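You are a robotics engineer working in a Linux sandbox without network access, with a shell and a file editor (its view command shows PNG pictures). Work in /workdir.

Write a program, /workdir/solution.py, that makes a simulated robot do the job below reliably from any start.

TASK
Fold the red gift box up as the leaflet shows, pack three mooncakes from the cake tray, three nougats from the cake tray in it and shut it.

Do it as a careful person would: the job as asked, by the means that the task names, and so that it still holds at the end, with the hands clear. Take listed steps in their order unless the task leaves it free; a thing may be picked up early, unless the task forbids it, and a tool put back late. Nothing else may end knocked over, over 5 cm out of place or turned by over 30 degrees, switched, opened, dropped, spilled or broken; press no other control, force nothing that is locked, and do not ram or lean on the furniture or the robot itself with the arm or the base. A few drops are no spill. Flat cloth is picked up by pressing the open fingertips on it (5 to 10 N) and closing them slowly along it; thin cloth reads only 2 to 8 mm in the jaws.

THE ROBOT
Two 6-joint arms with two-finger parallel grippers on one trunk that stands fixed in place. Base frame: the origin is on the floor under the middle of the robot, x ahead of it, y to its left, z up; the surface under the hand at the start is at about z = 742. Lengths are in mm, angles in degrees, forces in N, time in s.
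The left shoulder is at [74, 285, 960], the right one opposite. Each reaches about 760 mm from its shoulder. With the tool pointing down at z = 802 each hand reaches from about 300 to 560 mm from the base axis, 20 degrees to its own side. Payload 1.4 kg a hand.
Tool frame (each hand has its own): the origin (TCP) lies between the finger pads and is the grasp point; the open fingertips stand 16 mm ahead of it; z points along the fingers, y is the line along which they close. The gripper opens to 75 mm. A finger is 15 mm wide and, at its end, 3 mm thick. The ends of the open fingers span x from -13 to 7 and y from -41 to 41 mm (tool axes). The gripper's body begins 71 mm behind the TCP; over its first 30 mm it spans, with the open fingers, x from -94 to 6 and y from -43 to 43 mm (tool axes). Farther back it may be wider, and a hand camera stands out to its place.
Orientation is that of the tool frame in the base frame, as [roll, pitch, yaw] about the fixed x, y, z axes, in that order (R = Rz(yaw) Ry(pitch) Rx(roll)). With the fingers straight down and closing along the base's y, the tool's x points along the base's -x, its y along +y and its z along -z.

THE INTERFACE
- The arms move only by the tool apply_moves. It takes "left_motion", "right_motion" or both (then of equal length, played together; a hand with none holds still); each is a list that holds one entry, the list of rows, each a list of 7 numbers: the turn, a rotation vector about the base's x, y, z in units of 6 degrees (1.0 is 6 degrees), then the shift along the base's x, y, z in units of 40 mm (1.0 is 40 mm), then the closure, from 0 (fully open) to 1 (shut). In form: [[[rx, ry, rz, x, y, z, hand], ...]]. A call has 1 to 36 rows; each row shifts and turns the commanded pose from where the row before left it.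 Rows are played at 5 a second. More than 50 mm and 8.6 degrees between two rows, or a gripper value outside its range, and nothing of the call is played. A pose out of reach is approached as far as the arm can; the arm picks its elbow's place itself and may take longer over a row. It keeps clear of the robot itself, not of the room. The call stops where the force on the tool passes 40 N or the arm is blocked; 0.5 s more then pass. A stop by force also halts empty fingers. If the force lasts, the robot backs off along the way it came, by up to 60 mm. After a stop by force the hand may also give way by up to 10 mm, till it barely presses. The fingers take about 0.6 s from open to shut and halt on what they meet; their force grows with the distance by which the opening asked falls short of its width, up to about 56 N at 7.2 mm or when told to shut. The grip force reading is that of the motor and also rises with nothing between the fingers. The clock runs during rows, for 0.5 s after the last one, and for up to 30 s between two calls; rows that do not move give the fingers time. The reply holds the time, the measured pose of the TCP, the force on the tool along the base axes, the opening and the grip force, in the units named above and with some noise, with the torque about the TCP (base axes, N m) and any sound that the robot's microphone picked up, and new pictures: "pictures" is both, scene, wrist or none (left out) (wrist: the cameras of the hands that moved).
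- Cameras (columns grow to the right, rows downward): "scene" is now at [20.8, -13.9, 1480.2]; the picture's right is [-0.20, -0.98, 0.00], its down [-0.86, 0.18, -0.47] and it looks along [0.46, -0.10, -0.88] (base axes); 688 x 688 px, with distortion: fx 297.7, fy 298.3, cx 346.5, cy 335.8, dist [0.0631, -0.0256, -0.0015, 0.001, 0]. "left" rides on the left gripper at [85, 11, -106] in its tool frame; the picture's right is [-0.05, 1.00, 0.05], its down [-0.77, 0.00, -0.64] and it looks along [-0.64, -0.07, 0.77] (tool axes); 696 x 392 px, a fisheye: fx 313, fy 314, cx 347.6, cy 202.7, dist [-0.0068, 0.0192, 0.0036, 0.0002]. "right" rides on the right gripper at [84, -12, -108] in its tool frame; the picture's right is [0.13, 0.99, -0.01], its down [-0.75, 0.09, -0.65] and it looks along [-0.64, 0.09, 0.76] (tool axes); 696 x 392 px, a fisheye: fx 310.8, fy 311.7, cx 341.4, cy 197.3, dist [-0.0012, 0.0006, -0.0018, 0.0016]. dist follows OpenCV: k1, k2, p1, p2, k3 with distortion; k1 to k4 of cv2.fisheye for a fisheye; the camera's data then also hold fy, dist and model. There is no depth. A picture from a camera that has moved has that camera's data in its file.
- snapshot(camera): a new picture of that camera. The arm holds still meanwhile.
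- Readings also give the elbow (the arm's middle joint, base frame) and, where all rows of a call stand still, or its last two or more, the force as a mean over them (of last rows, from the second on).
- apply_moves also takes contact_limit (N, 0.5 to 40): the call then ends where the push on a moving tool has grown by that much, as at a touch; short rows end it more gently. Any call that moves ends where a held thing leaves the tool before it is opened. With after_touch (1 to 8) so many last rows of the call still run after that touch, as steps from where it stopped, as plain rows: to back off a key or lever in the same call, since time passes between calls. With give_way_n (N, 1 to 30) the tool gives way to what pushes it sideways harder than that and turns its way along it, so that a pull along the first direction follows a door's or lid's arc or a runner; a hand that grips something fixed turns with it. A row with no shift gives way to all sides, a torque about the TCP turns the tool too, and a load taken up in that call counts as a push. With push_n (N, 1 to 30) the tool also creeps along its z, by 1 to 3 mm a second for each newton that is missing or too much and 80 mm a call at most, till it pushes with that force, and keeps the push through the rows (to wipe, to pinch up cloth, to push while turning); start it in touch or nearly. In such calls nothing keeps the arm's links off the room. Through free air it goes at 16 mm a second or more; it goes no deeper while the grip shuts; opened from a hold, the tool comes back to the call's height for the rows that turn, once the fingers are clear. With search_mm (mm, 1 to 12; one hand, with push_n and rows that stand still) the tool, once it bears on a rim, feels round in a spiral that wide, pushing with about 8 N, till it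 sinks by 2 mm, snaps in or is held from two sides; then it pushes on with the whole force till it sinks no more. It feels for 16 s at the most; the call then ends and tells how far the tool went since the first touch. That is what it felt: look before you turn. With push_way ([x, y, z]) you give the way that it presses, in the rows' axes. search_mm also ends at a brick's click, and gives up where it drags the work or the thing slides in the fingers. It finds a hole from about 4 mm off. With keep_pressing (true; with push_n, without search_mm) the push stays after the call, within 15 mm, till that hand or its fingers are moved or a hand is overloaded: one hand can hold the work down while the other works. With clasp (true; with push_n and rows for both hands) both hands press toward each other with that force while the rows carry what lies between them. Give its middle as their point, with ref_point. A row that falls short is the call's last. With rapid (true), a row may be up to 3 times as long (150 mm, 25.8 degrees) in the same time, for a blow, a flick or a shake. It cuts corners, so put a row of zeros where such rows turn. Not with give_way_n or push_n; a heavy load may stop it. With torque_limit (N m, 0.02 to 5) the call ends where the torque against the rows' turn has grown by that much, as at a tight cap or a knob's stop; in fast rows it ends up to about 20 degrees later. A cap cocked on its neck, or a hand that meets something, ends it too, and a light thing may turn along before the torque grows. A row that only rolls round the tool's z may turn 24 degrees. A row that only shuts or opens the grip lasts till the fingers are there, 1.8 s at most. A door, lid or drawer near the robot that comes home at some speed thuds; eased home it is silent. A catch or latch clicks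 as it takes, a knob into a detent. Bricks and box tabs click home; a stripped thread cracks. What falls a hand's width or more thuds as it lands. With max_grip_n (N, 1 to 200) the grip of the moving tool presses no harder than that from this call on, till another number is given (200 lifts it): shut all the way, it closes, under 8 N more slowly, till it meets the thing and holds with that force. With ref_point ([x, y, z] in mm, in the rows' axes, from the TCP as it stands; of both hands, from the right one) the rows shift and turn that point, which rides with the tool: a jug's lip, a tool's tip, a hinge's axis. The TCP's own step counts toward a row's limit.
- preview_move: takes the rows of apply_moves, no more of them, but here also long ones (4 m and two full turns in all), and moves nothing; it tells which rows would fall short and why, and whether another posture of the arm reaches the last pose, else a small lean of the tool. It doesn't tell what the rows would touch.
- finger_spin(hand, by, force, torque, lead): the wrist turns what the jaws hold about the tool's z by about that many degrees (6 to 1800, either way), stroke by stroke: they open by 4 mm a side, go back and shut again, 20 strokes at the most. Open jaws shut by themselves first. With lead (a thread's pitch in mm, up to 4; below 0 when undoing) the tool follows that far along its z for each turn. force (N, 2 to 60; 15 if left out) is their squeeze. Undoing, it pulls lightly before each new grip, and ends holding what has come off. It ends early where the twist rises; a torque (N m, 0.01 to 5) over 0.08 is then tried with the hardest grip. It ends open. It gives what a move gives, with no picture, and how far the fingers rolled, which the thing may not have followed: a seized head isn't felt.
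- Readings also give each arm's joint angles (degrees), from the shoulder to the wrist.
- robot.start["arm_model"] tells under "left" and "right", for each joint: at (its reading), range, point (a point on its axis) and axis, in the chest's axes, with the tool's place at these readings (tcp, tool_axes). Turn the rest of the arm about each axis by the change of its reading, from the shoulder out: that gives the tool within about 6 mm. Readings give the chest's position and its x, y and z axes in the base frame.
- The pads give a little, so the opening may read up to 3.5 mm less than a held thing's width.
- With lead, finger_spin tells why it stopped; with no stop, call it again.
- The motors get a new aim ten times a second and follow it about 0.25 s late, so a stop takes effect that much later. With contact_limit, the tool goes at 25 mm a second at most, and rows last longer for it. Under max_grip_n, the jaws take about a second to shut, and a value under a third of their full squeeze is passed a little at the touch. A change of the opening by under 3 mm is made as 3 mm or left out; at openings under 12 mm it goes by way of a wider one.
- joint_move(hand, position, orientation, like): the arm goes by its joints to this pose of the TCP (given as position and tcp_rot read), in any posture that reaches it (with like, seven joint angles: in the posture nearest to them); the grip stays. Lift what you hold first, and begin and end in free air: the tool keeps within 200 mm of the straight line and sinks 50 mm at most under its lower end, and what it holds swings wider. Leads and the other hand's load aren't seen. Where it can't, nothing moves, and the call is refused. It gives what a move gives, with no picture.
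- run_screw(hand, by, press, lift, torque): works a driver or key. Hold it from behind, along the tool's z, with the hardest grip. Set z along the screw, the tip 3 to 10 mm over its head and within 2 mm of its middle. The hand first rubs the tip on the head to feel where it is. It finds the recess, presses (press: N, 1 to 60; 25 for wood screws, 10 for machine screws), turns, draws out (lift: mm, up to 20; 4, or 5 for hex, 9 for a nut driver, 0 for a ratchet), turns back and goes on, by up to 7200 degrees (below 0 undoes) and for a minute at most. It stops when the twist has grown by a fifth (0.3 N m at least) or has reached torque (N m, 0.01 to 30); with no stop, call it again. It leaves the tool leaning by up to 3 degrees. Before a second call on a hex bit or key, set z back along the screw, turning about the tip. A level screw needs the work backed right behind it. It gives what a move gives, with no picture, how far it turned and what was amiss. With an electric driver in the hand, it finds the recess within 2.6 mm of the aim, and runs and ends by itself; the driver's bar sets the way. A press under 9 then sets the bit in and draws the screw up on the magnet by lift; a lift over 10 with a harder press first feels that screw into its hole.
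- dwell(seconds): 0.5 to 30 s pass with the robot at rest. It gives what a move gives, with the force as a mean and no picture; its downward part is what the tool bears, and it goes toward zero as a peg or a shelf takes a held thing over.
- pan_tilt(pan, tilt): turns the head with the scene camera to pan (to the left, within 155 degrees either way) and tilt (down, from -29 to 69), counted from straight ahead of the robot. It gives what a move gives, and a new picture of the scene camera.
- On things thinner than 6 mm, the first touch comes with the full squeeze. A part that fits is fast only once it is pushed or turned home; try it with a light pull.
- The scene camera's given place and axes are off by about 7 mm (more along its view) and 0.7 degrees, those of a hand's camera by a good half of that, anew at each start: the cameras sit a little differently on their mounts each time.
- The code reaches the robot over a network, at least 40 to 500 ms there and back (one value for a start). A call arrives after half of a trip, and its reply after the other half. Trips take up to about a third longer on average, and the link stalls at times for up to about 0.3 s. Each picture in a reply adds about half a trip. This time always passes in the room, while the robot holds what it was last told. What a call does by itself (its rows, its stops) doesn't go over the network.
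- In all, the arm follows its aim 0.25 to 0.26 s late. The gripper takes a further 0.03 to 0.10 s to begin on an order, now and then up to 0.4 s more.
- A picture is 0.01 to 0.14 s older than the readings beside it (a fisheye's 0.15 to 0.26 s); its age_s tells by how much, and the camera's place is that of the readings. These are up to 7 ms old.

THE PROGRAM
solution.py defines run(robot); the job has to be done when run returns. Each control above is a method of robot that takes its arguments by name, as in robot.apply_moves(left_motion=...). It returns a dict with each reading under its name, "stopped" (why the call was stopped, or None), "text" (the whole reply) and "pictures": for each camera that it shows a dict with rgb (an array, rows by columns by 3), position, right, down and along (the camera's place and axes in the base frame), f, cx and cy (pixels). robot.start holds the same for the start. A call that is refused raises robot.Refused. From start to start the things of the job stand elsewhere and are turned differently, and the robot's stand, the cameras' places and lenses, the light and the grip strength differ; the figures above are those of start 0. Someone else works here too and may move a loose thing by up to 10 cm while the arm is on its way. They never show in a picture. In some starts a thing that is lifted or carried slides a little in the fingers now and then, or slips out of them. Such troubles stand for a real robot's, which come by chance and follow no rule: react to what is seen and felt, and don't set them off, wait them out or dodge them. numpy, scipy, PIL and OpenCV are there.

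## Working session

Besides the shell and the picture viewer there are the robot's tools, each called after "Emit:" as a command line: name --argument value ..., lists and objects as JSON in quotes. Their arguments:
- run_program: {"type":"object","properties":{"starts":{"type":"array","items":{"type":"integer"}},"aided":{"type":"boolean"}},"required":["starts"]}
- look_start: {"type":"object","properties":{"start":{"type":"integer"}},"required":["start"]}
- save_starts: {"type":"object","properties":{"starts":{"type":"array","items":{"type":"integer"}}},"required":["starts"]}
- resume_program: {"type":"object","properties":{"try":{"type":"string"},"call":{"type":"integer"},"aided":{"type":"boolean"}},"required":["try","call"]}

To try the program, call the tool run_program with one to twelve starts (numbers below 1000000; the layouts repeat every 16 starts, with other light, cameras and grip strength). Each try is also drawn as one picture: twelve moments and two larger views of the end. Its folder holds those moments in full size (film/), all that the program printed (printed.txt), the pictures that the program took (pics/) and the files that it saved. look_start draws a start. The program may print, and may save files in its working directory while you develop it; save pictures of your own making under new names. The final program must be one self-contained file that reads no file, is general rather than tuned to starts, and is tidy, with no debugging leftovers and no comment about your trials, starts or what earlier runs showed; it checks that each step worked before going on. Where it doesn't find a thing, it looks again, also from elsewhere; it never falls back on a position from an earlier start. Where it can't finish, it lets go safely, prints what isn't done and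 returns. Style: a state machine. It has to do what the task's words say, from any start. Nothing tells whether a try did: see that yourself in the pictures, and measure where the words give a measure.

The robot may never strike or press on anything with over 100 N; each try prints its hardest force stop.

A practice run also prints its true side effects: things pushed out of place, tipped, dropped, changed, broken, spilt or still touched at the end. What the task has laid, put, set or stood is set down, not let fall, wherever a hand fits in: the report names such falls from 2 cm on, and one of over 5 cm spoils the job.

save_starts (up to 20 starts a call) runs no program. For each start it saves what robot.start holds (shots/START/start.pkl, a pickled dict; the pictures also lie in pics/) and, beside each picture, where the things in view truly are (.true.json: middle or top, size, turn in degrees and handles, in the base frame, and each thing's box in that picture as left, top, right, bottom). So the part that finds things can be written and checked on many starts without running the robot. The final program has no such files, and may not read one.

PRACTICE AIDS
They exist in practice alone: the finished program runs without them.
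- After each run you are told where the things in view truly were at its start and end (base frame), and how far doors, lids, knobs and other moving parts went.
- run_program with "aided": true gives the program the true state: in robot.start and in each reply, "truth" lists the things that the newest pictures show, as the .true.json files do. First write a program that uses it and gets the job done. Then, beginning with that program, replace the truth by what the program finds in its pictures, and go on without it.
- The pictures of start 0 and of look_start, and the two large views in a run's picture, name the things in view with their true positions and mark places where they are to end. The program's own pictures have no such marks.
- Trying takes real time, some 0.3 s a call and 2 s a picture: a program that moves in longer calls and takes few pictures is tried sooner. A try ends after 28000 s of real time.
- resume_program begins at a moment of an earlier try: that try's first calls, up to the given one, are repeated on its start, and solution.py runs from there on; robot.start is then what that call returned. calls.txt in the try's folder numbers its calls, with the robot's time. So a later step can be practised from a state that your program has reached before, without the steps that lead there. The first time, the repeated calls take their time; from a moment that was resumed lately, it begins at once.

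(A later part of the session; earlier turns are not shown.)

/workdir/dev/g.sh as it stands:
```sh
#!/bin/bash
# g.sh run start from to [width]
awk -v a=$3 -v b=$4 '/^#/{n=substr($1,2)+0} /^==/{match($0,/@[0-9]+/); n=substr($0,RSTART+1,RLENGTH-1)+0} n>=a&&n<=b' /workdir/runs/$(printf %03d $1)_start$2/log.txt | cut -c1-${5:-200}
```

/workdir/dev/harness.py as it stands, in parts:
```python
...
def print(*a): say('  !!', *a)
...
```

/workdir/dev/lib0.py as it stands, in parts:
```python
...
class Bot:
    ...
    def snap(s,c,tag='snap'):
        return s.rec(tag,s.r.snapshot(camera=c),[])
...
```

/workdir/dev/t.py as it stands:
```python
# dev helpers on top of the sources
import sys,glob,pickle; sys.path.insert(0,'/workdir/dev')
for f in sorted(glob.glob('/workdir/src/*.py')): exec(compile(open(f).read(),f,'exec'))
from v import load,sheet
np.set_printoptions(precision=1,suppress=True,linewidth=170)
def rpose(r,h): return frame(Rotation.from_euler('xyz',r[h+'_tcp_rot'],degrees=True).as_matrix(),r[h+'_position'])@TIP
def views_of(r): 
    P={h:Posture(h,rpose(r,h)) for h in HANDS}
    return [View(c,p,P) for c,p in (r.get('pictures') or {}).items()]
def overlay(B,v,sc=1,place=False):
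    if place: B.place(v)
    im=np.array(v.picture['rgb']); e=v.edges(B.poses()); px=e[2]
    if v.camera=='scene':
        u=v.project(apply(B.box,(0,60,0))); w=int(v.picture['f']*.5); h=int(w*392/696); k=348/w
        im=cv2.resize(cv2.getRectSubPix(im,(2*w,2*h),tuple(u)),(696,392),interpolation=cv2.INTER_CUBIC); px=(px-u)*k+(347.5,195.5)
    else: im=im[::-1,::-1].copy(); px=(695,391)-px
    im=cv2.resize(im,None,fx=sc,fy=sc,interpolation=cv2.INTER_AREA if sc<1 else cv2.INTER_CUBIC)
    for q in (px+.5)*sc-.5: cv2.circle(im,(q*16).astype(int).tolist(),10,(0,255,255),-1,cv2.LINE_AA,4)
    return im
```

```bash
cd /workdir && bash dev/g.sh 103 95 210 392 210 | head -130; cat runs/103_start95/printed.txt | head -20 | cut -c1-200
```

```text
#210 l[-170.6 66.1 157.2] F(-5 2 -0) w75 r[32.7 -179.7 158.4] F(-1 -0 1) w75
   sv 0.99 (486,31,-37)e(-10,-3,4,-0)
#214 l[-0.4 61.8 71.6] F(-4 2 0) w0 r[0.8 -164.7 71.1] F(1 0 1) w75
   gl 0.97
   ways r(0,-1,2,6,72)6 l(0,62)14
#217 l[1.5 61.6 5.0] F(5 -2 0) w0
#218 l[-2.2 61.9 0.7] F(1 -0 0) w0
#219 l[-2.1 62.2 0.0] F(4 -1 3) w0
#220 l[-2.2 62.2 -0.4] F(4 -2 6) w0
#221 l[-5.5 62.4 -4.1] F(3 -2 18) w0
#222 r[0.0 -164.5 6.1] F(-1 -0 3) w75
#223 r[0.8 -167.0 2.7] F(1 0 1) w75
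#224 r[-0.0 -167.4 1.0] F(-1 -0 2) w75
#225 r[0.4 -167.6 0.7] F(-2 -1 5) w75
#226 r[0.2 -167.7 0.2] F(-2 -2 8) w75
#227 l[-6.2 61.3 -3.9] F(-0 1 16) w0 r[6.7 -110.1 67.7] F(-5 -4 -0) w52 rgb=(497,35,734,-37,0) fw=1 wt=-1
#229 l[-5.6 62.5 -4.1] F(-0 1 17) w0 r[1.4 -170.5 27.1] F(4 3 -3) w72
#230 r[1.7 -165.1 5.5] F(-2 -1 3) w72
#231 r[1.6 -166.5 1.4] F(-3 -1 0) w72
#232 r[2.1 -167.0 0.8] F(4 1 2) w72
#233 r[1.6 -167.0 0.3] F(-0 -1 4) w72
#234 r[1.3 -167.4 -0.3] F(-0 -1 8) w72
#235 l[-7.1 61.5 -3.8] F(-0 3 16) w0 r[9.6 -106.7 66.1] F(-5 -3 -0) w52 rgb=(500,39,734,-37,0) iw=-1
#236 rgb=(499,39,734,-37,0)
#237 l[-6.4 63.2 -4.2] F(-1 2 16) w0 r[1.0 -168.0 25.3] F(4 2 -2) w72
#238 l[-6.4 63.2 -4.1] F(-2 1 16) w0 r[0.8 -167.8 5.5] F(0 -0 2) w72
#239 l[-6.2 63.1 -4.0] F(3 -1 17) w0 r[1.7 -30.6 73.7] F(-6 -4 1) w25
#241 l[-6.6 63.3 -4.1] F(-0 0 16) w0 r[-0.2 -117.9 101.8] F(1 1 -2) w37
#242 l[-6.1 62.9 14.0] F(-0 1 -0) w0
#243 l[-169.0 -30.1 157.8] F(2 -0 -0) w75 r[27.6 -283.8 158.6] F(2 2 0) w73
   sv 0.99 (489,35,-37)e(-10,-4,4,0)
== raise front @246 t=516 cpu=59
#247 l[0.7 61.9 69.6] F(3 -2 1) w0 r[1.4 -164.7 70.3] F(0 -0 2) w73
   gl 0.95
   ways r(0,1,2,6,72)6 l(0,62)26
#250 l[0.1 62.7 4.2] F(-5 1 1) w0
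#251 l[-2.2 63.8 -0.1] F(-2 1 0) w0
#252 l[-2.5 63.5 -0.7] F(-5 1 3) w0
#253 l[-2.2 63.0 -0.3] F(6 -1 2) w0
#254 l[-2.4 62.9 -1.1] F(-7 2 6) w0
#255 l[-4.4 65.4 -5.1] F(4 -1 18) w0
#256 r[-0.0 -164.6 5.4] F(-0 -0 2) w73
#257 r[-1.9 -167.0 1.2] F(-2 -2 3) w73
#258 r[-2.1 -167.0 1.1] F(-0 -0 4) w73
#259 r[-1.5 -167.4 0.7] F(1 2 8) w73
#260 l[-4.6 63.1 -5.0] F(4 1 18) w0 r[-0.5 -136.7 67.3] F(-7 -9 2) w53 rgb=(500,40,734,-37,0) iw=14 wt=16 fw=26 rbe=87
#262 l[-4.3 64.8 -5.4] F(-2 1 18) w0 r[0.7 -169.2 26.0] F(3 3 -3) w72 iw=0 wt=3 fw=8
#263 r[1.4 -164.3 5.3] F(0 0 3) w72
#264 r[0.7 -165.7 2.2] F(-0 0 3) w72 fw=6
#265 r[0.6 -165.6 1.4] F(-2 -1 5) w72 fw=5
#266 r[0.1 -165.4 1.3] F(1 2 7) w72
#267 r[0.5 -166.0 0.5] F(-1 1 11) w72
#268 l[-5.7 64.2 -4.9] F(-2 1 18) w0 r[-1.9 -110.3 65.6] F(-5 -5 -1) w52 rgb=(502,42,734,-36,0) iw=8 wt=12 fw=48
#270 l[-4.8 66.0 -5.4] F(2 -0 19) w0 r[1.5 -168.8 25.8] F(1 3 -0) w72 iw=1 wt=4 fw=24
#271 l[-4.8 66.0 -5.4] F(3 -0 18) w0 r[0.4 -168.2 4.4] F(-1 0 3) w72 fw=8
#272 l[-4.7 65.7 -5.3] F(3 -0 17) w0 r[0.9 -31.6 78.3] F(-5 -5 6) w25 iw=13 wt=36 fw=97 lfe=114 rfe=138
#273 iw=12 wt=37 rfe=128 lfe=115
#274 l[-4.9 66.3 -5.4] F(-2 0 17) w0 r[0.3 -116.8 102.0] F(4 4 -2) w36 iw=1 wt=19 fw=55 lfe=80 rfe=92
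#275 l[-5.3 64.6 14.1] F(5 -0 -1) w0 ls=70
#276 l[-168.3 -26.8 158.5] F(3 -2 0) w73 r[23.7 -283.3 157.5] F(-2 -0 -1) w74
   sv 0.98 (491,39,-36)e(-11,-3,4,-0) fw=58(55) wt=9(19) iw=7(1) rs=76(80)
== raise front @279 t=589 cpu=65
#280 l[-0.5 62.8 71.2] F(-4 0 1) w0 r[-54.4 -186.6 99.5] F(-2 -0 1) w62
   gl 0.98
   ways r(55,-1)0 l(0,62)26
#283 l[-0.0 62.0 4.1] F(-5 0 0) w0 rs=75
#284 l[-2.2 63.1 -0.3] F(-10 2 2) w0
#285 l[-2.1 62.8 -0.2] F(-4 1 3) w0
#286 l[-2.2 62.6 -0.7] F(-6 2 4) w0
#287 l[-2.0 62.1 -0.7] F(2 -0 5) w0
#288 l[-4.1 64.4 -4.8] F(3 -1 19) w0
#289 l[-4.3 64.3 -4.9] F(2 -1 18) w0 r[-54.5 -186.5 84.9] F(1 1 1) w62
#290 l[-4.3 64.3 -4.9] F(3 -1 18) w0 r[-54.9 -162.2 84.1] F(-4 -3 1) w62 iw=2 wt=20 fw=59
#291 l[-4.1 62.1 -4.3] F(4 -1 18) w0 r[-51.9 -107.6 88.7] F(-5 -4 1) w62 wt=21 lfe=91 fw=88
#292 l[-4.3 62.1 -4.5] F(4 -1 17) w0 r[-52.2 -89.2 82.5] F(-6 -6 1) w62 iw=6 wt=30 lfe=106 fw=95
#293 l[-4.1 63.2 -4.6] F(4 -1 17) w0 r[-52.2 -78.1 73.8] F(-1 -3 5) w62 iw=10 wt=40 lfe=117 fw=98
#294 l[-4.3 63.4 -4.9] F(-3 0 18) w0 r[-52.1 -74.4 67.0] F(1 0 8) w62 wt=47 iw=12 lfe=125 fw=99 ls=71
#295 l[-4.2 64.7 -5.0] F(-3 0 19) w0 r[-52.4 -74.1 62.7] F(-2 -2 11) w62 wt=50 iw=14 lfe=129 ls=72
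#296 l[-4.2 64.8 -5.0] F(-2 -1 17) w0 r[-52.4 -71.4 59.2] F(-2 -4 18) w59 wt=52 iw=15 lfe=132 fw=100 ls=74
#297 l[-4.3 64.9 -5.0] F(-2 1 17) w0 r[-52.9 -69.6 57.2] F(-2 -5 22) w56 iw=17 lfe=134
#298 wt=55 lfe=137 fw=99 ls=75
#299 l[-4.3 65.0 -5.1] F(-2 0 18) w0 r[-54.0 -66.7 53.1] F(-0 -4 24) w48 iw=18 lfe=138 ls=76
#300 wt=57 lfe=141
#301 wt=58 lfe=143 ls=77
#302 wt=59 lfe=144 fw=98 ls=78
#303 wt=60 lfe=145
#304 rgb=(502,43,734,-36,0) wt=61 lfe=146
#305 l[-4.4 65.0 -5.1] F(-4 -0 18) w0 r[-54.5 -63.2 49.8] F(0 -6 26) w40 rgb=(501,43,734,-36,0) lfe=147 ls=79
#306 wt=62 lfe=148
#307 wt=63 lfe=149 ls=80
#308 wt=64 lfe=150 fw=97
#309 lfe=151
#310 ls=81
#311 wt=65 lfe=152
#313 wt=66 lfe=153 fw=96
#315 lfe=154 ls=82
#317 wt=67 lfe=155
#320 lfe=156
#321 wt=68
#323 lfe=157
#324 iw=17
#325 ls=83
#326 l[-4.6 65.0 -5.1] F(-2 0 17) w0 r[-54.7 -63.7 46.3] F(1 -4 29) w37
#327 lfe=158
#328 fw=95
#330 wt=69
#332 lfe=159
#336 lfe=160
#342 lfe=161
#343 rgb=(501,44,734,-36,0)
#344 rgb=(501,44,734,-37,0)
#347 l[-4.9 64.9 -4.9] F(-3 0 17) w0 r[-56.2 -66.5 43.3] F(1 -3 28) w33 wt=70 iw=16
#348 lfe=162
#356 lfe=163
#359 fw=96
#361 ls=82
#363 lfe=164
#368 l[-5.1 65.1 -5.0] F(3 -1 18) w0 r[-57.2 -69.0 41.5] F(3 -4 31) w27 wt=72 iw=14
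#369 iw=13
#373 lfe=156 ls=73
#374 wt=128 fw=98 iw=10 lfe=170 ls=66
#375 l[-5.4 65.0 -4.9] F(2 -0 18) w0 r[-56.1 -75.5 26.1] F(2 0 14) w18 wt=142 fw=91 iw=4 lfe=168
#376 l[-5.4 64.9 -4.8] F(1 -1 18) w0 r[-55.2 -77.7 29.2] F(4 1 6) w18 wt=139 fw=88 iw=10 lfe=167
#377 l[-5.4 64.9 -4.8] F(2 0 18) w0 r[-55.2 -78.0 29.3] F(-3 -2 4) w18
#378 wt=140
#379 l[-5.4 65.0 -4.8] F(1 -0 18) w0 r[-55.9 -78.0 29.1] F(-3 -3 3) w17 wt=141 iw=9
#380 wt=142 iw=8
#381 l[-5.4 65.0 -4.9] F(1 -0 18) w0 r[-55.8 -78.7 29.3] F(1 -0 5) w16 wt=150 iw=-1
#382 wt=159 fw=87 iw=-11 lfe=166
#383 l[-5.4 65.0 -4.8] F(1 1 18) w0 r[-57.2 -79.2 30.8] F(-3 -3 6) w16 wt=150 iw=-1 lfe=167
```

```bash
cd /workdir && grep -oE '^#[0-9]+|\b(ls|lfe|rs|rfe)=[-0-9]+(\([0-9]+\))?|^== [a-z ]+' runs/103_start95/log.txt | tr '\n' ' ' | sed -E 's/(#[0-9]+ )+(#[0-9]+ )/\2/g' | cut -c1-2200; echo; ls runs/103_start95/ runs/103_start95/film | head -40; ls runs/103_start95/pics | wc -l; cat dev/p.py
```

```text
#25 == find box  #28 == find tray  #45 ls=2 #53 ls=44 #55 ls=22 #57 ls=124 #59 ls=72 #61 ls=72 == raise sides  #93 rs=7 #102 rs=48 #104 rs=24 #106 rfe=-1 rs=135 #107 rfe=-2 rs=136 #108 rfe=-1 rs=80 #110 rs=79 == raise sides  #121 ls=69 #122 ls=70 #123 ls=64 #126 ls=92 #127 ls=71 #129 == tuck ears  #141 rs=75 #142 rs=78 #143 rs=76 #145 rs=74 #146 rs=92 #147 rs=80 #149 == tuck ears  #163 lfe=36 ls=67 #164 lfe=87 ls=66 #165 lfe=137 ls=65 #167 lfe=80 ls=59 #168 ls=80 #169 ls=69 #171 lfe=83(80) == tuck ears  #186 rfe=33 rs=81 #187 rfe=86 rs=77 #188 rfe=156 rs=76 #190 rfe=92 rs=74 #191 rs=92 #192 rs=80 #194 rfe=93 == tuck ears  #243 == raise front  #272 lfe=114 rfe=138 #273 rfe=128 lfe=115 #274 lfe=80 rfe=92 #275 ls=70 #276 rs=76(80) == raise front  #283 rs=75 #291 lfe=91 #292 lfe=106 #293 lfe=117 #294 lfe=125 ls=71 #295 lfe=129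 ls=72 #296 lfe=132 ls=74 #297 lfe=134 #298 lfe=137 ls=75 #299 lfe=138 ls=76 #300 lfe=141 #301 lfe=143 ls=77 #302 lfe=144 ls=78 #303 lfe=145 #304 lfe=146 #305 lfe=147 ls=79 #306 lfe=148 #307 lfe=149 ls=80 #308 lfe=150 #309 lfe=151 #310 ls=81 #311 lfe=152 #313 lfe=153 #315 lfe=154 ls=82 #317 lfe=155 #320 lfe=156 #323 lfe=157 #325 ls=83 #327 lfe=158 #332 lfe=159 #336 lfe=160 #342 lfe=161 #348 lfe=162 #356 lfe=163 #361 ls=82 #363 lfe=164 #373 lfe=156 ls=73 #374 lfe=170 ls=66 #375 lfe=168 #376 lfe=167 #382 lfe=166 #383 lfe=167 #385 lfe=103 #386 lfe=102 #387 rfe=102 ls=84(66) lfe=89(102) rfe=90(102) == roll front  #402 lfe=146 ls=80 #403 lfe=159 ls=89 #404 lfe=162 ls=92 #408 lfe=161 #417 lfe=160 #427 lfe=159 #442 lfe=158 #463 lfe=157 #480 lfe=156 #492 lfe=154 ls=91 #505 lfe=153 #513 lfe=152 #516 lfe=147 ls=88 #517 lfe=146 #521 lfe=145 #531 lfe=144 #538 lfe=143 #543 lfe=142 #548 lfe=141 #552 lfe=140 #554 lfe=101 ls=73 #556 rfe=101 ls=87(73) lfe=89(101) rs=82(75) rfe=89(101) == roll front  #560 rs=80 #570 rfe=112 rs=82 #571 rfe=118 rs=83 #572 rfe=130 rs=89 #573 rfe=132 rs=91 #575 rfe=131 #581 rs=90 #582 rfe=130 #597 rfe=129 rs=91 #613 rfe=128 #636 rfe=127 #659 rfe=126 #668 rfe=112 rs=90 #715 rfe=99 #717 ls=74 lfe=89(101) rs=80(90) rfe=89(99) == roll front  #721 rs=80 #728 ls=72 lfe=100 #731 lfe=89(100) rfe=89(99) #744 lfe=122 ls=76 #745 lfe=131 ls=79 

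runs/103_start95/:
calls.txt
cp1018.pkl
cp1025.pkl
cp113.pkl
cp1207.pkl
cp1208.pkl
cp132.pkl
cp152.pkl
cp174.pkl
cp197.pkl
cp246.pkl
cp27.pkl
cp279.pkl
cp30.pkl
cp390.pkl
cp559.pkl
cp64.pkl
cp720.pkl
cp811.pkl
cp818.pkl
cp915.pkl
cp922.pkl
film
film.png
log.txt
out2.pkl
pics
printed.txt
solution.py

runs/103_start95/film:
00_0s.png
01_59s.png
02_254s.png
03_438s.png
04_768s.png
05_1123s.png
06_1463s.png
07_1804s.png
228
# p.py run call[-call][:cams] ... [-s scale] [-o overlay] [-z zoom on tips]
exec(open('/workdir/dev/t.py').read())
def load2(n):
    L=pickle.load(open(sorted(glob.glob('/workdir/runs/%03d_start%s'%(int(str(n).split('.')[0]),(str(n)+'.*').split('.')[1])))[0]+'/out2.pkl','rb'))
    for e in L:
        for p in e['r']['pictures'].values(): p['rgb']=cv2.imdecode(p['rgb'],1)
    return L
def belief(b):
    B=Belief(); B.__dict__.update(pickle.loads(b)); return B
if __name__=='__main__' and len(sys.argv)>2:
    a=sys.argv[1:]; sc=.7; ov='-o' in a; zo='-z' in a; a=[x for x in a if x not in('-o','-z')]
    if '-s' in a: k=a.index('-s'); sc=float(a[k+1]); a=a[:k]
    L=load2(a[0]); ims=[];lab=[]
    for s in a[1:]:
        i,_,c=s.partition(':'); lo,_,hi=i.partition('-'); lo=int(lo); hi=int(hi or lo)
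        for k,e in enumerate(L):
            if lo<=e['n']<=hi:
                F=[x['fits'][-1][1] for x in L[k:]+L[k::-1] if 'fits' in x]
                for v in views_of(e['r']):
                    if c and v.camera[0] not in c: continue
                    if ov: im=overlay(belief(F[0]),v,sc,True)
                    else:
                        im=v.picture['rgb']
                        if v.camera=='scene':
                            t=e['T'].get('red gift box'); u=v.project(np.array(t['centre'] if t else [400,100,742])+[20,60,20]); w=int(v.picture['f']*.5); im=cv2.resize(cv2.getRectSubPix(im,(2*w,2*int(w*392/696)),tuple(u)),(696,392),interpolation=cv2.INTER_CUBIC)
                        elif zo: im=cv2.resize(cv2.getRectSubPix(im,(174,98),tuple(v.project(v.postures[v.camera].pose[:3,3])))[::-1,::-1],(696,392),interpolation=cv2.INTER_CUBIC)
                        else: im=im[::-1,::-1]
                        im=cv2.resize(im,None,fx=sc,fy=sc,interpolation=cv2.INTER_AREA if sc<1 else cv2.INTER_CUBIC)
                    ims.append(im); lab.append('%d %s'%(e['n'],v.camera[0]))
    sheet(ims,min(len(ims),max(1,int(2.1/sc))),labels=lab)
```

```bash
cd /workdir && cat dev/harness.py
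```

```text
# ================= dev harness
import pickle, base64, traceback, zlib, time as _time, sys as _sys
np.set_printoptions(precision=1, suppress=True, linewidth=170)
LOG = open('log.txt', 'w')
def say(*a): _print(*a, file=LOG, flush=True)
_print = print
def print(*a): say('  !!', *a)
def ab(n): return {'lid': 'lid'}.get(n, ''.join(w[0] for w in n.split()))
def I(v): return '(' + ','.join('%.0f' % x for x in np.ravel(v)) + ')'
def PB(b): return I([*b[:2, 3], bearing(b[:, 0])])
class Spy:
    def __init__(s, r, n): s.r = r; s.n = n; s.start = r.start; s.Refused = r.Refused; s.log = []; s.T = {}; s.said = {}; s.job = None; s.last = r.start; s.truth(r.start)
    def truth(s, r):
        o = ''
        for t in r.get('truth') or []:
            n = t['name'].replace('red gift box ', ''); s.T[n] = t
            v = round(t['now']) if 'now' in t else (*map(int, t['centre']), int(t['yaw']), t['tilt']) if n in ('red gift box', 'cake tray') else 0
            if v != s.said.get(n, 0): s.said[n] = v; o += ' %s=%s' % (ab(n), str(v).replace(' ', ''))
        return o
    def __getattr__(s, name):
        def call(**k):
            r = getattr(s.r, name)(**k); s.n += 1
            if name == 'preview_move': return r
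            s.last = {**s.last, **r}
            o = ''
            f = lambda v: ' '.join('%.0f' % x for x in v)
            for h in HANDS:
                if h + '_motion' in k and s.job:
                    A = s.job.arms; A.reading = r
                    o += ' %s[%s] F(%s) w%.0f' % (h[0], ' '.join('%.1f' % x for x in apply(np.linalg.inv(s.job.belief.box), A.tip(h))), f(r[h + '_contact_force']), r[h + '_gripper_width'])
            for l in r['text'].split('\n'):
                if l and not l.startswith(('time_s', 'left_', 'right_', 'chest', 'head pan', 'left joints allow', 'right joints allow', 'taken', 'stops so far')): o += ' !' + l[:260]
            o += s.truth(r)
            if o: say('#%d' % s.n + o)
            pics = {c: dict(p, rgb=cv2.imencode('.jpg', np.asarray(p['rgb']), [1, 96, cv2.IMWRITE_JPEG_SAMPLING_FACTOR, cv2.IMWRITE_JPEG_SAMPLING_FACTOR_444])[1]) for c, p in (r.get('pictures') or {}).items()}
            s.log.append(dict(n=s.n, name=name, args=k, r={**s.last, 'pictures': pics}, T=dict(s.T), B=pickle.dumps(s.job.belief.__dict__) if pics else None))
            return r
        return call
    def mark(s, tag):
        j = s.job
        say('== %s @%d t=%.0f cpu=%.0f' % (tag, s.n, s.last['time_s'], _time.process_time()))
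        flat = lambda v: ('NT', type(v).__name__, tuple(v)) if hasattr(v, '_fields') else [flat(x) for x in v] if type(v) is list else v
        open('cp%d.pkl' % s.n, 'wb').write(pickle.dumps((s.n, j.belief.__dict__, j.arms.command, j.arms.opening, {k: flat(v) for k, v in j.__dict__.items() if k not in ('arms', 'belief', 'robot')})))
def unflat(v): return globals()[v[1]](*v[2]) if type(v) is tuple and len(v) == 3 and type(v[0]) is str and v[0] == 'NT' else [unflat(x) for x in v] if type(v) is list else v
def wrap(owner, name, after):
    f = owner[name] if type(owner) is dict else getattr(owner, name)
    def g(*a, **k):
        r = None
        try:
            r = f(*a, **k); return r
        finally: after(r, *a, **k)
    owner.__setitem__(name, g) if type(owner) is dict else setattr(owner, name, g)
AG = [0]; SAID = {}
def _upd(r, B, views): AG[0] = r or 0; SPY.log[-1].setdefault('fits', []).append((None, pickle.dumps(B.__dict__), [v.camera for v in views]))
def _fit(tag):
    def f(r, j, *a, **k):
        A = j.belief.angles; T = SPY.T; b = T.get('red gift box')
        say('   %s %.2f' % (tag, AG[0]), *([PB(j.belief.box) + ('e' + I([*(j.belief.mean[:3] - b['centre']), wrapped(j.belief.mean[3] - b['yaw'])]) if b else '')] * (tag != 'gl')),
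            *['%s=%.0f' % (ab(n), A[n]) + ('(%.0f)' % T[n]['now'] if n in T and abs(T[n]['now'] - A[n]) > 2 else '') for n in FOLDS
              if tag != 'gl' and (abs(A[n] - SAID.get(n, 0)) > 4 or (n in T and abs(T[n]['now'] - A[n]) > 8))])
        if tag != 'gl': SAID.update(A)
    return f
def _ch(c): return I([x for x in c if np.ndim(x) == 0 and not isinstance(x, Crease)]) if np.ndim(c[0]) == 0 else ''
def _lean(w): return '%.0f' % np.degrees(np.arccos(-w.goals[0].pose[2, 2].clip(-1, 1)))
def _tray(r, j, *a):
    t = SPY.T.get('cake tray')
    if j.tray: say('   tray', PB(j.tray.pose) + I(j.tray.size[:2]), '%.2f' % j.tray.match, 'e' + I(j.tray.pose[:2, 3] - t['centre'][:2]) if t else '', ''.join(sorted(c.kind[0] for c in j.cakes)))
def _cake(r, view, guess, spread, *a, **k):
    if r and _sys._getframe(2).f_code.co_name != 'find_cakes':
        T = [t for t in SPY.last.get('truth') or [] if t['name'] == r.kind]; t = min(T, key=lambda t: length(r.foot - t['centre']), default=None)
        say('   cake', r.kind[0], I(r.foot - guess.foot), '%.0f %.2f' % (r.size, r.match), 'e' + I([*(r.foot - t['centre'])[:2], wrapped(r.yaw - t['yaw'], 90)]) if t else '')
def instrument():
    wrap(Belief, 'update', _upd); wrap(Worker, 'survey', _fit('sv')); wrap(Worker, 'glance', _fit('gl')); wrap(Worker, 'calibrate', _fit('cal'))
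    wrap(Worker, 'hover', lambda r, j, ways: say('   ways', *[h[0] + _ch(w.choice) + _lean(w) for h, w in ways.items()]))
    wrap(Worker, 'best_place', lambda r, j, *a: r is None or np.allclose(r, j.belief.box) or say('   slide', PB(r)))
    wrap(Worker, 'see_tray', _tray); wrap(globals(), 'fit_cake', _cake)
def until(j, *ends):
    while j.state in STATES and j.state not in ends:
        n = SPY.n; s = j.state; j.step()
        if SPY.n > n: SPY.mark(s)
def main(j): until(j); say('END', j.state); j.finish()
def run(robot):
    global SPY
    st = pickle.loads(zlib.decompress(base64.b64decode(STATE))) if STATE else None
    SPY = Spy(robot, st[0] if st else 0); j = SPY.job = Job(SPY); instrument()
    if st: j.belief.__dict__.update(st[1]); j.arms.command, j.arms.opening = st[2:4]; j.__dict__.update({k: unflat(v) for k, v in st[4].items()})
    try: main(j)
    except Exception: say("EXC " + "".join(traceback.format_exc().splitlines(1)[-1:])[:300] + " ".join(f"{f.name}:{f.lineno}" for f in traceback.extract_tb(_sys.exc_info()[2])))
    finally:
        SPY.mark('end'); pickle.dump(SPY.log, open('out2.pkl', 'wb'))
```

```bash
cd /workdir && python dev/p.py 103.95 276-282 -s 0.7 && bash dev/g.sh 103 95 30 64 200 | head -50
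```

```text
== find tray @30 t=60 cpu=7
#31 l[-122.1 31.5 70.3] F(-2 0 0) w72 r[39.1 0.1 71.3] F(-9 -4 -1) w0
   gl 0.99
   ways l(33,1,2,6,72)6 r(38,0)26
#34 r[37.6 0.4 7.3] F(0 -1 1) w0
#35 r[37.7 -3.7 1.1] F(3 1 3) w0
#36 r[36.7 -3.1 0.8] F(-6 -3 3) w0
#37 r[36.8 -3.2 0.6] F(5 1 5) w0
#38 r[36.8 -3.2 0.8] F(6 3 5) w0
#39 r[36.7 -3.5 -0.2] F(-4 -3 8) w0
#40 r[36.1 -8.0 -4.6] F(-1 -1 18) w0
#41 l[-123.5 33.0 5.8] F(-0 1 1) w72
#42 l[-125.8 34.1 2.1] F(-0 -0 1) w72
#43 l[-126.4 34.2 0.6] F(-0 -1 2) w72
#44 l[-126.5 33.7 -0.1] F(-2 1 5) w72
#45 l[-61.5 41.6 45.7] F(-3 1 1) w69 r[33.9 -8.4 -4.2] F(4 -1 17) w0 rgb=(515,54,734,-35,0) ls=2
#47 l[-129.5 33.2 24.5] F(4 -1 -1) w72 r[36.6 -8.7 -4.6] F(-2 -2 18) w0
#48 l[-125.2 33.9 5.5] F(-5 0 2) w72
#49 l[-128.0 34.0 2.4] F(-2 1 -2) w72
#50 l[-128.0 33.8 0.5] F(-1 1 1) w72
#51 l[-128.2 34.3 -0.2] F(-4 1 3) w72
#52 l[-128.2 33.9 -0.7] F(-4 1 6) w72
#53 l[-88.8 38.1 37.5] F(-9 5 2) w70 r[32.3 -11.7 -4.6] F(3 -5 18) w0 rgb=(522,48,734,-37,0) ls=44
#55 l[-130.3 33.6 24.6] F(1 -0 1) w70 r[36.1 -12.4 -4.7] F(2 0 20) w0 ls=22
#56 l[-129.2 34.0 4.1] F(-3 0 1) w70 r[36.1 -12.4 -4.7] F(2 1 19) w0
#57 l[-57.7 34.9 31.8] F(1 -0 2) w25 r[34.9 -12.6 -4.9] F(4 0 19) w0 ls=124
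#59 l[-95.2 33.2 64.4] F(0 0 -3) w48 r[36.0 -12.6 -4.7] F(2 1 19) w0 ls=72
#60 r[34.7 -12.2 14.2] F(-2 -2 -2) w0
#61 l[-269.8 82.2 158.2] F(2 -1 0) w75 r[-88.9 -181.7 157.7] F(2 2 -1) w75
   sv 0.99 (512,46,-37)e(-10,-2,2,0) ls=72
== raise sides @64 t=137 cpu=13
   slide (420,30,-37)
```

View /workdir/tmp/a.png

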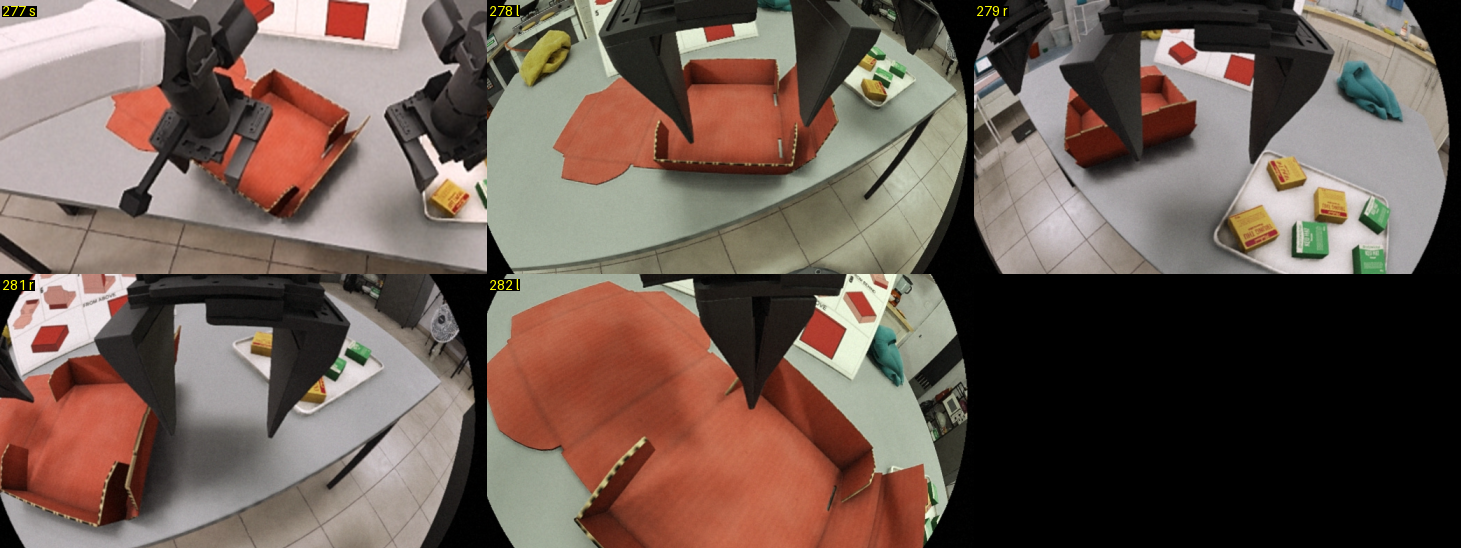

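```bash
cd /workdir && cat > dev/sd.py <<'EOF'
# sd.py runs: side angles vs roll trouble
import re,sys,glob
rows=[]
for run in sys.argv[1:]:
  for d in sorted(glob.glob('/workdir/runs/%03d_start*'%int(run))):
    A={};n=0;mx={};snap=None;ph='rs';est={};E={};first=None;res=None;n0=0;mx2={}
    for l in open(d+'/log.txt'):
        if l.startswith('#'):
            n=int(l.split()[0][1:])
            for k,v in re.findall(r' (\w+)=(-?\d+)(?= |$)',l):
                A[k]=int(v); mx[k]=max(mx.get(k,0),int(v))
                if snap: mx2[k]=max(mx2.get(k,0),int(v))
        elif l.startswith('   sv'):
            for k,v in re.findall(r' (\w+)=(-?\d+)',l): est[k]=int(v)
        elif l.startswith('== raise sides'): first=(mx.get('ls'),A.get('ls'),est.get('ls'),mx.get('rs'),A.get('rs'),est.get('rs'))
        elif l.startswith('== raise front'): snap=dict(A);n0=n;mx2={}
        elif l.startswith('== roll front') and snap:
            rows.append((min(snap['ls'],snap['rs']),d[-12:].split('/')[-1],first,(snap['ls'],snap['rs']),(snap['lfe'],snap['rfe']),(mx2.get('lfe'),mx2.get('rfe')),n-n0,A.get('iw')));break
rows.sort()
for r in rows[:22]+rows[22::8]: print(*r[1:])
print(len(rows))
EOF
python dev/sd.py 96 97 98 99 100 101 102 103
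```

```text
101_start50 (120, 70, 72, 135, 80, 79) (64, 79) (80, 83) (142, None) 68 114
097_start46 (137, 80, 81, 116, 68, 68) (81, 66) (90, 80) (144, 144) 65 23
103_start95 (124, 72, 72, 136, 80, 79) (70, 80) (80, 92) (170, 102) 111 1
097_start32 (131, 77, 77, 132, 78, 77) (71, 78) (75, 88) (138, 139) 85 98
102_start81 (126, 73, 76, 136, 80, 80) (72, 76) (79, 81) (139, None) 60 49
096_start6 (136, 80, 79, 137, 81, 80) (74, 81) (78, 88) (114, None) 45 99
101_start61 (136, 80, 80, 136, 80, 80) (74, 81) (80, 87) (112, 114) 50 98
101_start66 (130, 76, 77, 136, 80, 80) (74, 80) (80, 78) (126, None) 63 99
103_start81 (130, 76, 78, 136, 80, 79) (74, 75) (82, 77) (118, 76) 68 97
097_start41 (128, 75, 78, 136, 80, 80) (75, 80) (83, 83) (113, None) 43 97
100_start48 (136, 80, 79, 135, 80, 80) (75, 80) (77, 91) (115, 90) 44 98
101_start63 (130, 76, 76, 135, 80, 80) (75, 80) (84, 89) (118, 90) 57 96
102_start91 (136, 80, 80, 134, 79, 79) (75, 77) (77, 81) (116, None) 57 91
103_start104 (136, 80, 81, 136, 80, 80) (75, 78) (83, 82) (115, None) 56 95
103_start88 (132, 78, 78, 135, 80, 80) (75, 78) (85, 82) (116, None) 48 98
096_start0 (133, 78, 78, 134, 79, 78) (76, 80) (80, 114) (115, 115) 49 95
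096_start5 (135, 79, 78, 137, 81, 81) (76, 81) (82, 81) (108, None) 44 92
097_start43 (129, 75, 76, 136, 80, 79) (76, 80) (87, 83) (114, None) 50 96
097_start44 (133, 78, 78, 135, 80, 79) (76, 80) (81, 87) (115, None) 46 99
100_start54 (136, 79, 80, 136, 80, 79) (76, 80) (80, 82) (117, None) 50 99
101_start53 (132, 77, 78, 135, 80, 80) (76, 80) (81, 87) (114, None) 59 96
101_start77 (136, 80, 80, 136, 80, 80) (76, 80) (84, 86) (112, 113) 50 96
103_start92 (134, 78, 78, 135, 80, 78) (76, 80) (79, 107) (114, None) 48 99
100_start66 (136, 80, 81, 135, 80, 80) (77, 80) (80, 85) (110, 110) 57 112
097_start42 (134, 79, 79, 137, 81, 80) (78, 81) (80, 87) (110, None) 40 98
102_start88 (136, 79, 81, 136, 80, 80) (78, 78) (82, 82) (106, None) 43 98
100_start57 (137, 80, 80, 136, 80, 80) (79, 80) (82, 79) (96, None) 42 92
103_start94 (138, 81, 82, 136, 80, 79) (79, 79) (79, 81) (95, 97) 66 111
66
```

```bash
cd /workdir && cat > dev/ng.py <<'EOF'
# ng.py runs: nudges of the sides after a front ear
import re,sys,glob
rows=[]
for run in sys.argv[1:]:
  for d in sorted(glob.glob('/workdir/runs/%03d_start*'%int(run))):
    A={};H=[];mx={}
    for l in open(d+'/log.txt'):
        if l.startswith('#'):
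            for k,v in re.findall(r' (\w+)=(-?\d+)(?= |$)',l): A[k]=int(v); mx[k]=max(mx.get(k,0),int(v))
            H.append((l,dict(A)))
        elif l.startswith('=='):
            if l.startswith('== tuck ears'):
                for ll,a in H:
                    for h,x,y,z in re.findall(r' ([lr])\[(\S+) (\S+) (\S+)\]',ll):
                        x,y,z=float(x),float(y),float(z)
                        if 95<abs(x)<128 and -80<y<-45 and 25<z<45:
                            s='ls' if x<0 else 'rs'
                            if a.get(s[0]+'fe',0)>60: rows.append((A[s],d.split('/')[-1],s,h,mx[s],a[s],(x,y,z),A[s]))
            H=[]
rows.sort()
for r in rows[:24]+rows[24::12]: print(*r[1:])
print(len(rows))
EOF
python dev/ng.py 97 100 101 102 103
```

```text
101_start53 ls r 132 87 (-122.0, -60.5, 37.6) 74
102_start81 ls r 126 91 (-119.4, -61.6, 37.7) 74
097_start37 ls r 136 92 (-120.2, -58.0, 38.1) 76
097_start41 ls r 128 92 (-112.8, -53.7, 38.3) 76
097_start43 ls r 129 90 (-109.7, -63.6, 34.4) 76
097_start33 rs r 130 91 (116.8, -66.0, 34.9) 77
097_start44 ls r 133 92 (-125.7, -59.0, 40.9) 77
100_start54 ls r 136 92 (-125.9, -59.5, 40.5) 77
101_start63 ls r 130 92 (-103.9, -56.7, 36.6) 77
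101_start66 ls r 130 92 (-112.3, -54.3, 38.6) 77
103_start81 ls r 130 92 (-115.4, -57.0, 36.7) 77
097_start32 rs r 132 92 (104.5, -56.2, 35.4) 78
097_start40 ls r 132 92 (-123.6, -58.5, 39.4) 78
100_start50 ls r 132 90 (-121.7, -61.2, 36.2) 78
101_start52 ls r 132 92 (-113.2, -54.0, 38.5) 78
097_start33 ls r 133 92 (-110.5, -57.3, 36.5) 79
097_start36 rs r 133 92 (111.0, -56.6, 33.8) 79
100_start49 ls r 133 92 (-108.1, -56.3, 37.3) 79
102_start80 ls r 133 92 (-104.4, -58.4, 35.0) 79
102_start87 ls r 134 92 (-125.3, -59.8, 39.4) 79
103_start92 ls r 134 92 (-119.0, -59.9, 36.9) 79
097_start36 ls r 134 92 (-114.9, -57.0, 35.5) 80
097_start41 rs r 136 92 (111.8, -59.0, 32.7) 80
097_start42 ls r 134 92 (-125.6, -57.3, 40.2) 80
097_start43 rs r 136 85 (116.5, -57.8, 34.5) 80
100_start60 rs r 135 92 (104.6, -56.8, 35.4) 80
101_start58 ls r 137 91 (-126.8, -61.2, 40.3) 80
103_start72 rs r 136 87 (115.7, -57.0, 33.3) 80
100_start51 ls r 136 92 (-110.6, -55.2, 39.1) 81
101_start61 rs r 136 92 (104.2, -55.8, 33.6) 81
102_start89 rs r 136 92 (111.9, -57.0, 34.0) 81
102_start84 ls r 137 92 (-113.6, -54.7, 36.8) 82
113
```

```bash
cd /workdir && bash dev/g.sh 103 95 152 171 200; sed -i 's/95<abs(x)<128 and -80<y<-45 and 25<z<45/95<abs(x)<150 and -90<y<-35 and 20<z<50/' dev/ng.py; cat src/c_arms.py
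```

```text
== tuck ears @152 t=324 cpu=31
#153 l[-39.9 61.4 71.7] F(-0 1 2) w0 r[-122.7 -157.3 69.7] F(-3 -1 0) w0
   gl 0.95
   ways r14 l(-38,62)26
#156 l[-38.8 61.6 4.4] F(-4 1 1) w0
#157 l[-36.6 64.4 0.1] F(-8 2 2) w0
#158 l[-36.4 64.3 -0.1] F(-4 -0 2) w0
#159 l[-36.2 64.0 -0.5] F(-6 1 4) w0
#160 l[-36.1 63.1 -0.7] F(4 -1 5) w0
#161 l[-35.8 65.2 -4.1] F(-3 1 19) w0
#162 l[-35.8 65.2 -4.1] F(-4 1 19) w0 r[-122.8 -157.2 23.9] F(1 0 1) w0
#163 l[-35.1 63.9 -3.6] F(4 0 19) w0 r[-91.9 -133.6 36.4] F(-6 -5 2) w0 lfe=36 ls=67
#164 l[-35.7 65.5 -4.1] F(2 -1 19) w0 r[-80.4 -90.9 37.3] F(-2 -4 2) w0 rgb=(434,31,734,-40,0) lfe=87 ls=66
#165 l[-35.4 64.7 -4.1] F(-6 2 19) w0 r[-88.8 -55.9 34.9] F(-6 -5 1) w0 lfe=137 ls=65
#167 l[-35.8 65.7 -4.1] F(2 -1 19) w0 r[-152.0 -62.0 38.3] F(-1 -0 3) w0 lfe=80 ls=59
#168 l[-36.2 65.9 -4.1] F(4 -2 18) w0 r[-132.0 -62.6 44.6] F(-3 -0 9) w0 ls=80
#169 l[-35.8 65.6 -4.1] F(3 -1 19) w0 r[-139.1 -61.8 70.3] F(2 2 -1) w0 ls=69
#170 l[-36.7 63.6 13.9] F(-6 2 0) w0
#171 l[-196.3 26.2 156.4] F(2 -2 -1) w75 r[6.3 -220.5 157.5] F(2 2 -0) w75
   sv 1.00 (424,27,-40)e(-10,-4,4,0) lfe=83(80)
# ---------------------------------------------------------------- moving

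Goal = namedtuple("Goal", "pose opening force", defaults=(None, np.zeros(3)))


def within_reach(hand, pose, margin=8):
    """The pose, with the fingers leaning outward and turning back as far as the joints need to keep a margin."""
    for _ in range(30):
        posture = Posture(hand, pose)
        _, _, elbow, wrist, _, spin = posture.angles
        if elbow > JOINT_RANGE[2, 0] + 2 * margin and wrist < JOINT_RANGE[3, 1] - margin:
            break
        pose = about(pose[:3, 3], posture.axes[1], -1.5) @ pose
    excess = spin - np.clip(spin, *JOINT_RANGE[5] + (margin, -margin))
    return pose @ frame(turn(Z, HANDS[hand] * excess))


def raised(goal, height):
    return goal._replace(pose=shifted(goal.pose, height * Z))


def placed(origin, goal):
    return Goal(origin @ goal.pose, goal.opening, origin[:3, :3] @ goal.force)


class Arms:
    """Moves the hands to true poses, and leads the soft joints so that they give a wanted force."""

    def __init__(self, robot, belief):
        self.robot, self.belief, self.reading = robot, belief, robot.start
        self.command = self.read_both()
        self.opening = {hand: self.width(hand) for hand in HANDS}
        self.heard = ""

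    def note(self, reading):
        self.reading = reading
        self.heard += "".join(re.findall(r"heard:.*", reading["text"]))

    def read(self, hand):
        rotation = Rotation.from_euler("xyz", self.reading[hand + "_tcp_rot"], degrees=True)
        return frame(rotation.as_matrix(), self.reading[hand + "_position"]) @ TIP

    def read_both(self):
        return {hand: self.read(hand) for hand in HANDS}

    def pose(self, hand):
        return self.belief.arm_error(hand, Posture(hand, self.read(hand))) @ self.read(hand)

    def tip(self, hand):
        return self.pose(hand)[:3, 3]

    def width(self, hand):
        return self.reading[hand + "_gripper_width"]

    def carries(self, hand):
        return self.opening[hand] < 1 and self.width(hand) > 15

    def force(self, hand):
        return np.array(self.reading[hand + "_contact_force"])

    def aim(self, hand, goal):
        pose = goal.pose
        for _ in range(2):
            pose = np.linalg.inv(self.belief.arm_error(hand, Posture(hand, pose))) @ goal.pose
        return within_reach(hand, Posture(hand, pose).led(goal.force), 3)

    def move(self, step=40.0, settle=0, options=(), **paths):
        """Take hands through lists of goals, `step` mm a row; tell why that was stopped, if it was."""
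        track = {hand: [(self.command[hand], self.opening[hand])] for hand in paths}
        for goals in zip(*paths.values()):
            legs = {hand: between(track[hand][-1][0], self.aim(hand, goal)) for hand, goal in zip(paths, goals)}
            count = int(max(max(length(spin) / 8, length(shift) / step) for spin, shift in legs.values())) + 1
            for (hand, (spin, shift)), goal in zip(legs.items(), goals):
                pose, opening = track[hand][-1]
                change = 0 if goal.opening is None else goal.opening - opening
                track[hand] += [(frame(turn(spin, share) @ pose[:3, :3], pose[:3, 3] + share * shift),
                                 opening + share * change) for share in np.arange(1, count + 1) / count]
        for points in track.values():
            points += points[-1:] * settle
        for first in range(0, len(points) - 1, 36):
            parts = {hand: points[first:first + 37] for hand, points in track.items()}
            motions = {hand + "_motion": [list(map(self.row, part, part[1:]))] for hand, part in parts.items()}
            self.note(self.robot.apply_moves(**motions, **dict(options)))
            short = {hand: int(row) for hand, row in re.findall(r"(\w+) hand out of reach.*?row (\d+)", self.reading["text"])}
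            for hand, part in parts.items():
                self.command[hand], self.opening[hand] = part[min(short.values(), default=-1) - (hand in short)]
            if self.reading["stopped"] and not short:
                self.command = self.read_both()
            if self.reading["stopped"] or short:
                raise Trouble(self.reading["stopped"] or "a hand fell short of its goal")

    @staticmethod
    def row(start, end):
        spin, shift = between(*(pose @ np.linalg.inv(TIP) for pose, _ in (start, end)))
        return np.r_[spin / 6, shift / 40, np.clip(1 - end[1] / OPEN, 0, 1)].tolist()

    def route(self, hand, goal, height, detour):
        """Goals that take a hand up to a height, across, and down; it turns at the end that is on its own side."""
        start, end = (within_reach(hand, shifted(pose, Z * max(height - pose[2, 3], 0)))
                      for pose in (self.pose(hand), goal.pose))
        yaws = [bearing(posture.axes[1]) - 90 + HANDS[hand] * posture.angles[5]
                for posture in (Posture(hand, start), Posture(hand, end))]
        lean, shift = between(*(frame(turn(Z, -yaw) @ pose[:3, :3], pose[:3, 3]) for yaw, pose in zip(yaws, (start, end))))
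        goals = []
        for share in np.linspace(0, 1, 9):
            turned = np.clip(2 * share - (shift[1] * HANDS[hand] > 0), 0, 1)
            spin = turn(Z, np.interp(turned, (0, 1), yaws)) @ turn(lean, turned) @ turn(Z, -yaws[0])
            aside = detour * min(4 * share, 1, 4 - 4 * share) * HANDS[hand] * Y
            pose = within_reach(hand, frame(spin @ start[:3, :3], start[:3, 3] + share * shift + aside))
            if 0 < share < 1:
                pose = shifted(pose, X * max(26 - deck_gap(Posture(hand, pose).balls(OPEN)), 0))
            goals.append(Goal(pose, np.interp(share, (0, 1), (self.opening[hand], goal.opening))))
        return goals + [goal]

    def schedule(self, height, detour, goals):
        """The least room between the arms, and the hands' paths to their goals if one waits where it would near the other."""
        routes = {hand: [Goal(self.pose(hand), self.opening[hand])] for hand in HANDS}
        for hand, goal in goals.items():
            routes[hand] += self.route(hand, goal, height, detour)
        left, right = ([Posture(hand, goal.pose).balls(goal.opening) for goal in routes[hand]] for hand in HANDS)
        timings = {(0, 0): (25, [])}
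        for i, j in list(np.ndindex(len(left), len(right)))[1:]:
            room, steps = max((timings[key] for key in ((i - 1, j - 1), (i - 1, j), (i, j - 1)) if key in timings),
                              key=lambda timing: timing[0] - 0.5 * len(timing[1]))
            timings[i, j] = min(room, gap(left[i], right[j])), steps + [dict(left=i, right=j)]
        room, steps = timings[i, j]
        return room, {hand: [routes[hand][step[hand]] for step in steps] for hand in goals}

    def travel(self, height, **goals):
        """Take hands over a height to their goals; they swing apart on the way if they have to."""
        self.belief.play.update(dict.fromkeys(goals, 0))
        room, paths = self.schedule(height, 0, goals)
        if room < 10:
            room, paths = max((room + 3, paths), self.schedule(height, 90, goals), key=lambda option: option[0])
        self.move(48, 1, **paths)
        for hand in goals:  # rows are relative, so in free air their sum is drawn toward the reading
            spin, shift = between(self.command[hand], self.read(hand))
            lost = length(spin) > 2.5 or length(shift) > 10
            self.command[hand] = self.read(hand) if lost else shifted(self.command[hand], 0.25 * shift)

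    def part(self):
        """Step the hands sideways for as long as the arms are near each other."""
        for hand in [*HANDS] * 3:
            shifts = np.r_[[0 * Z], 12 * heading(np.arange(0, 360, 30))]
            postures = Posture(hand, shifted(self.read(hand), shifts))
            rooms = gap(postures.balls(OPEN), Posture(other(hand), self.read(other(hand))).balls(OPEN))
            if rooms[0] < 22:
                self.command[hand] = self.read(hand)
                with suppress(Trouble):
                    self.move(12, 1, **{hand: [Goal(shifted(self.pose(hand), shifts[rooms.argmax()] + 3 * Z))]})

    def escape(self, hand, pose):
        """Take a hand to a pose by its joints, which gets it out of a posture that rows cannot leave."""
        if not self.carries(hand):
            self.opening[hand] = max(self.opening[hand], 40)
            self.robot.apply_moves(**{hand + "_motion": [[[0] * 6 + [float(1 - self.opening[hand] / OPEN)]] * 3]})
        tool = pose @ np.linalg.inv(TIP)
        self.note(self.robot.joint_move(hand=hand, position=tool[:3, 3].tolist(),
                                        orientation=Rotation.from_matrix(tool[:3, :3]).as_euler("xyz", degrees=True).tolist(),
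                                        like=np.insert(Posture(hand, pose).angles, 2, 0).tolist()))
        self.command[hand] = self.read(hand)

    def feel(self, depth, **goals):
        """Lower hands through their goals until they bear on something; tell how far above its goal each one does."""
        self.move(20, **{hand: [Goal(shifted(goal.pose, height * Z)) for height in (15, 8, 3)] for hand, goal in goals.items()})
        friction, heights = {hand: np.clip(self.force(hand)[2], 0, 6) for hand in goals}, {}
        for height in np.arange(1, -depth, -1.5):
            self.move(**{hand: [Goal(shifted(goals[hand].pose, height * Z), None, -2 * Z)] for hand in goals.keys() - heights})
            for hand in goals.keys() - heights:
                if self.force(hand)[2] > friction[hand] + 4:
                    heights[hand] = self.tip(hand)[2] - goals[hand].pose[2, 3]
            if len(heights) == len(goals):
                break
        return heights

    def touch(self, **goals):
        heights = self.feel(16, **goals)
        if len(heights) < len(goals):
            raise Trouble("the fingertips found nothing to bear on")
        if max(heights.values()) > 10:
            raise Trouble("a hand has come down on something else")
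        return heights

    def wait(self, seconds):
        self.note(self.robot.dwell(seconds=seconds))
        if self.reading["stopped"]:
            self.command = self.read_both()
            raise Trouble(self.reading["stopped"])

    def view(self, camera):
        picture = self.robot.snapshot(camera=camera)["pictures"][camera]
        return View(camera, picture, {hand: Posture(hand, self.read(hand)) for hand in HANDS})
```

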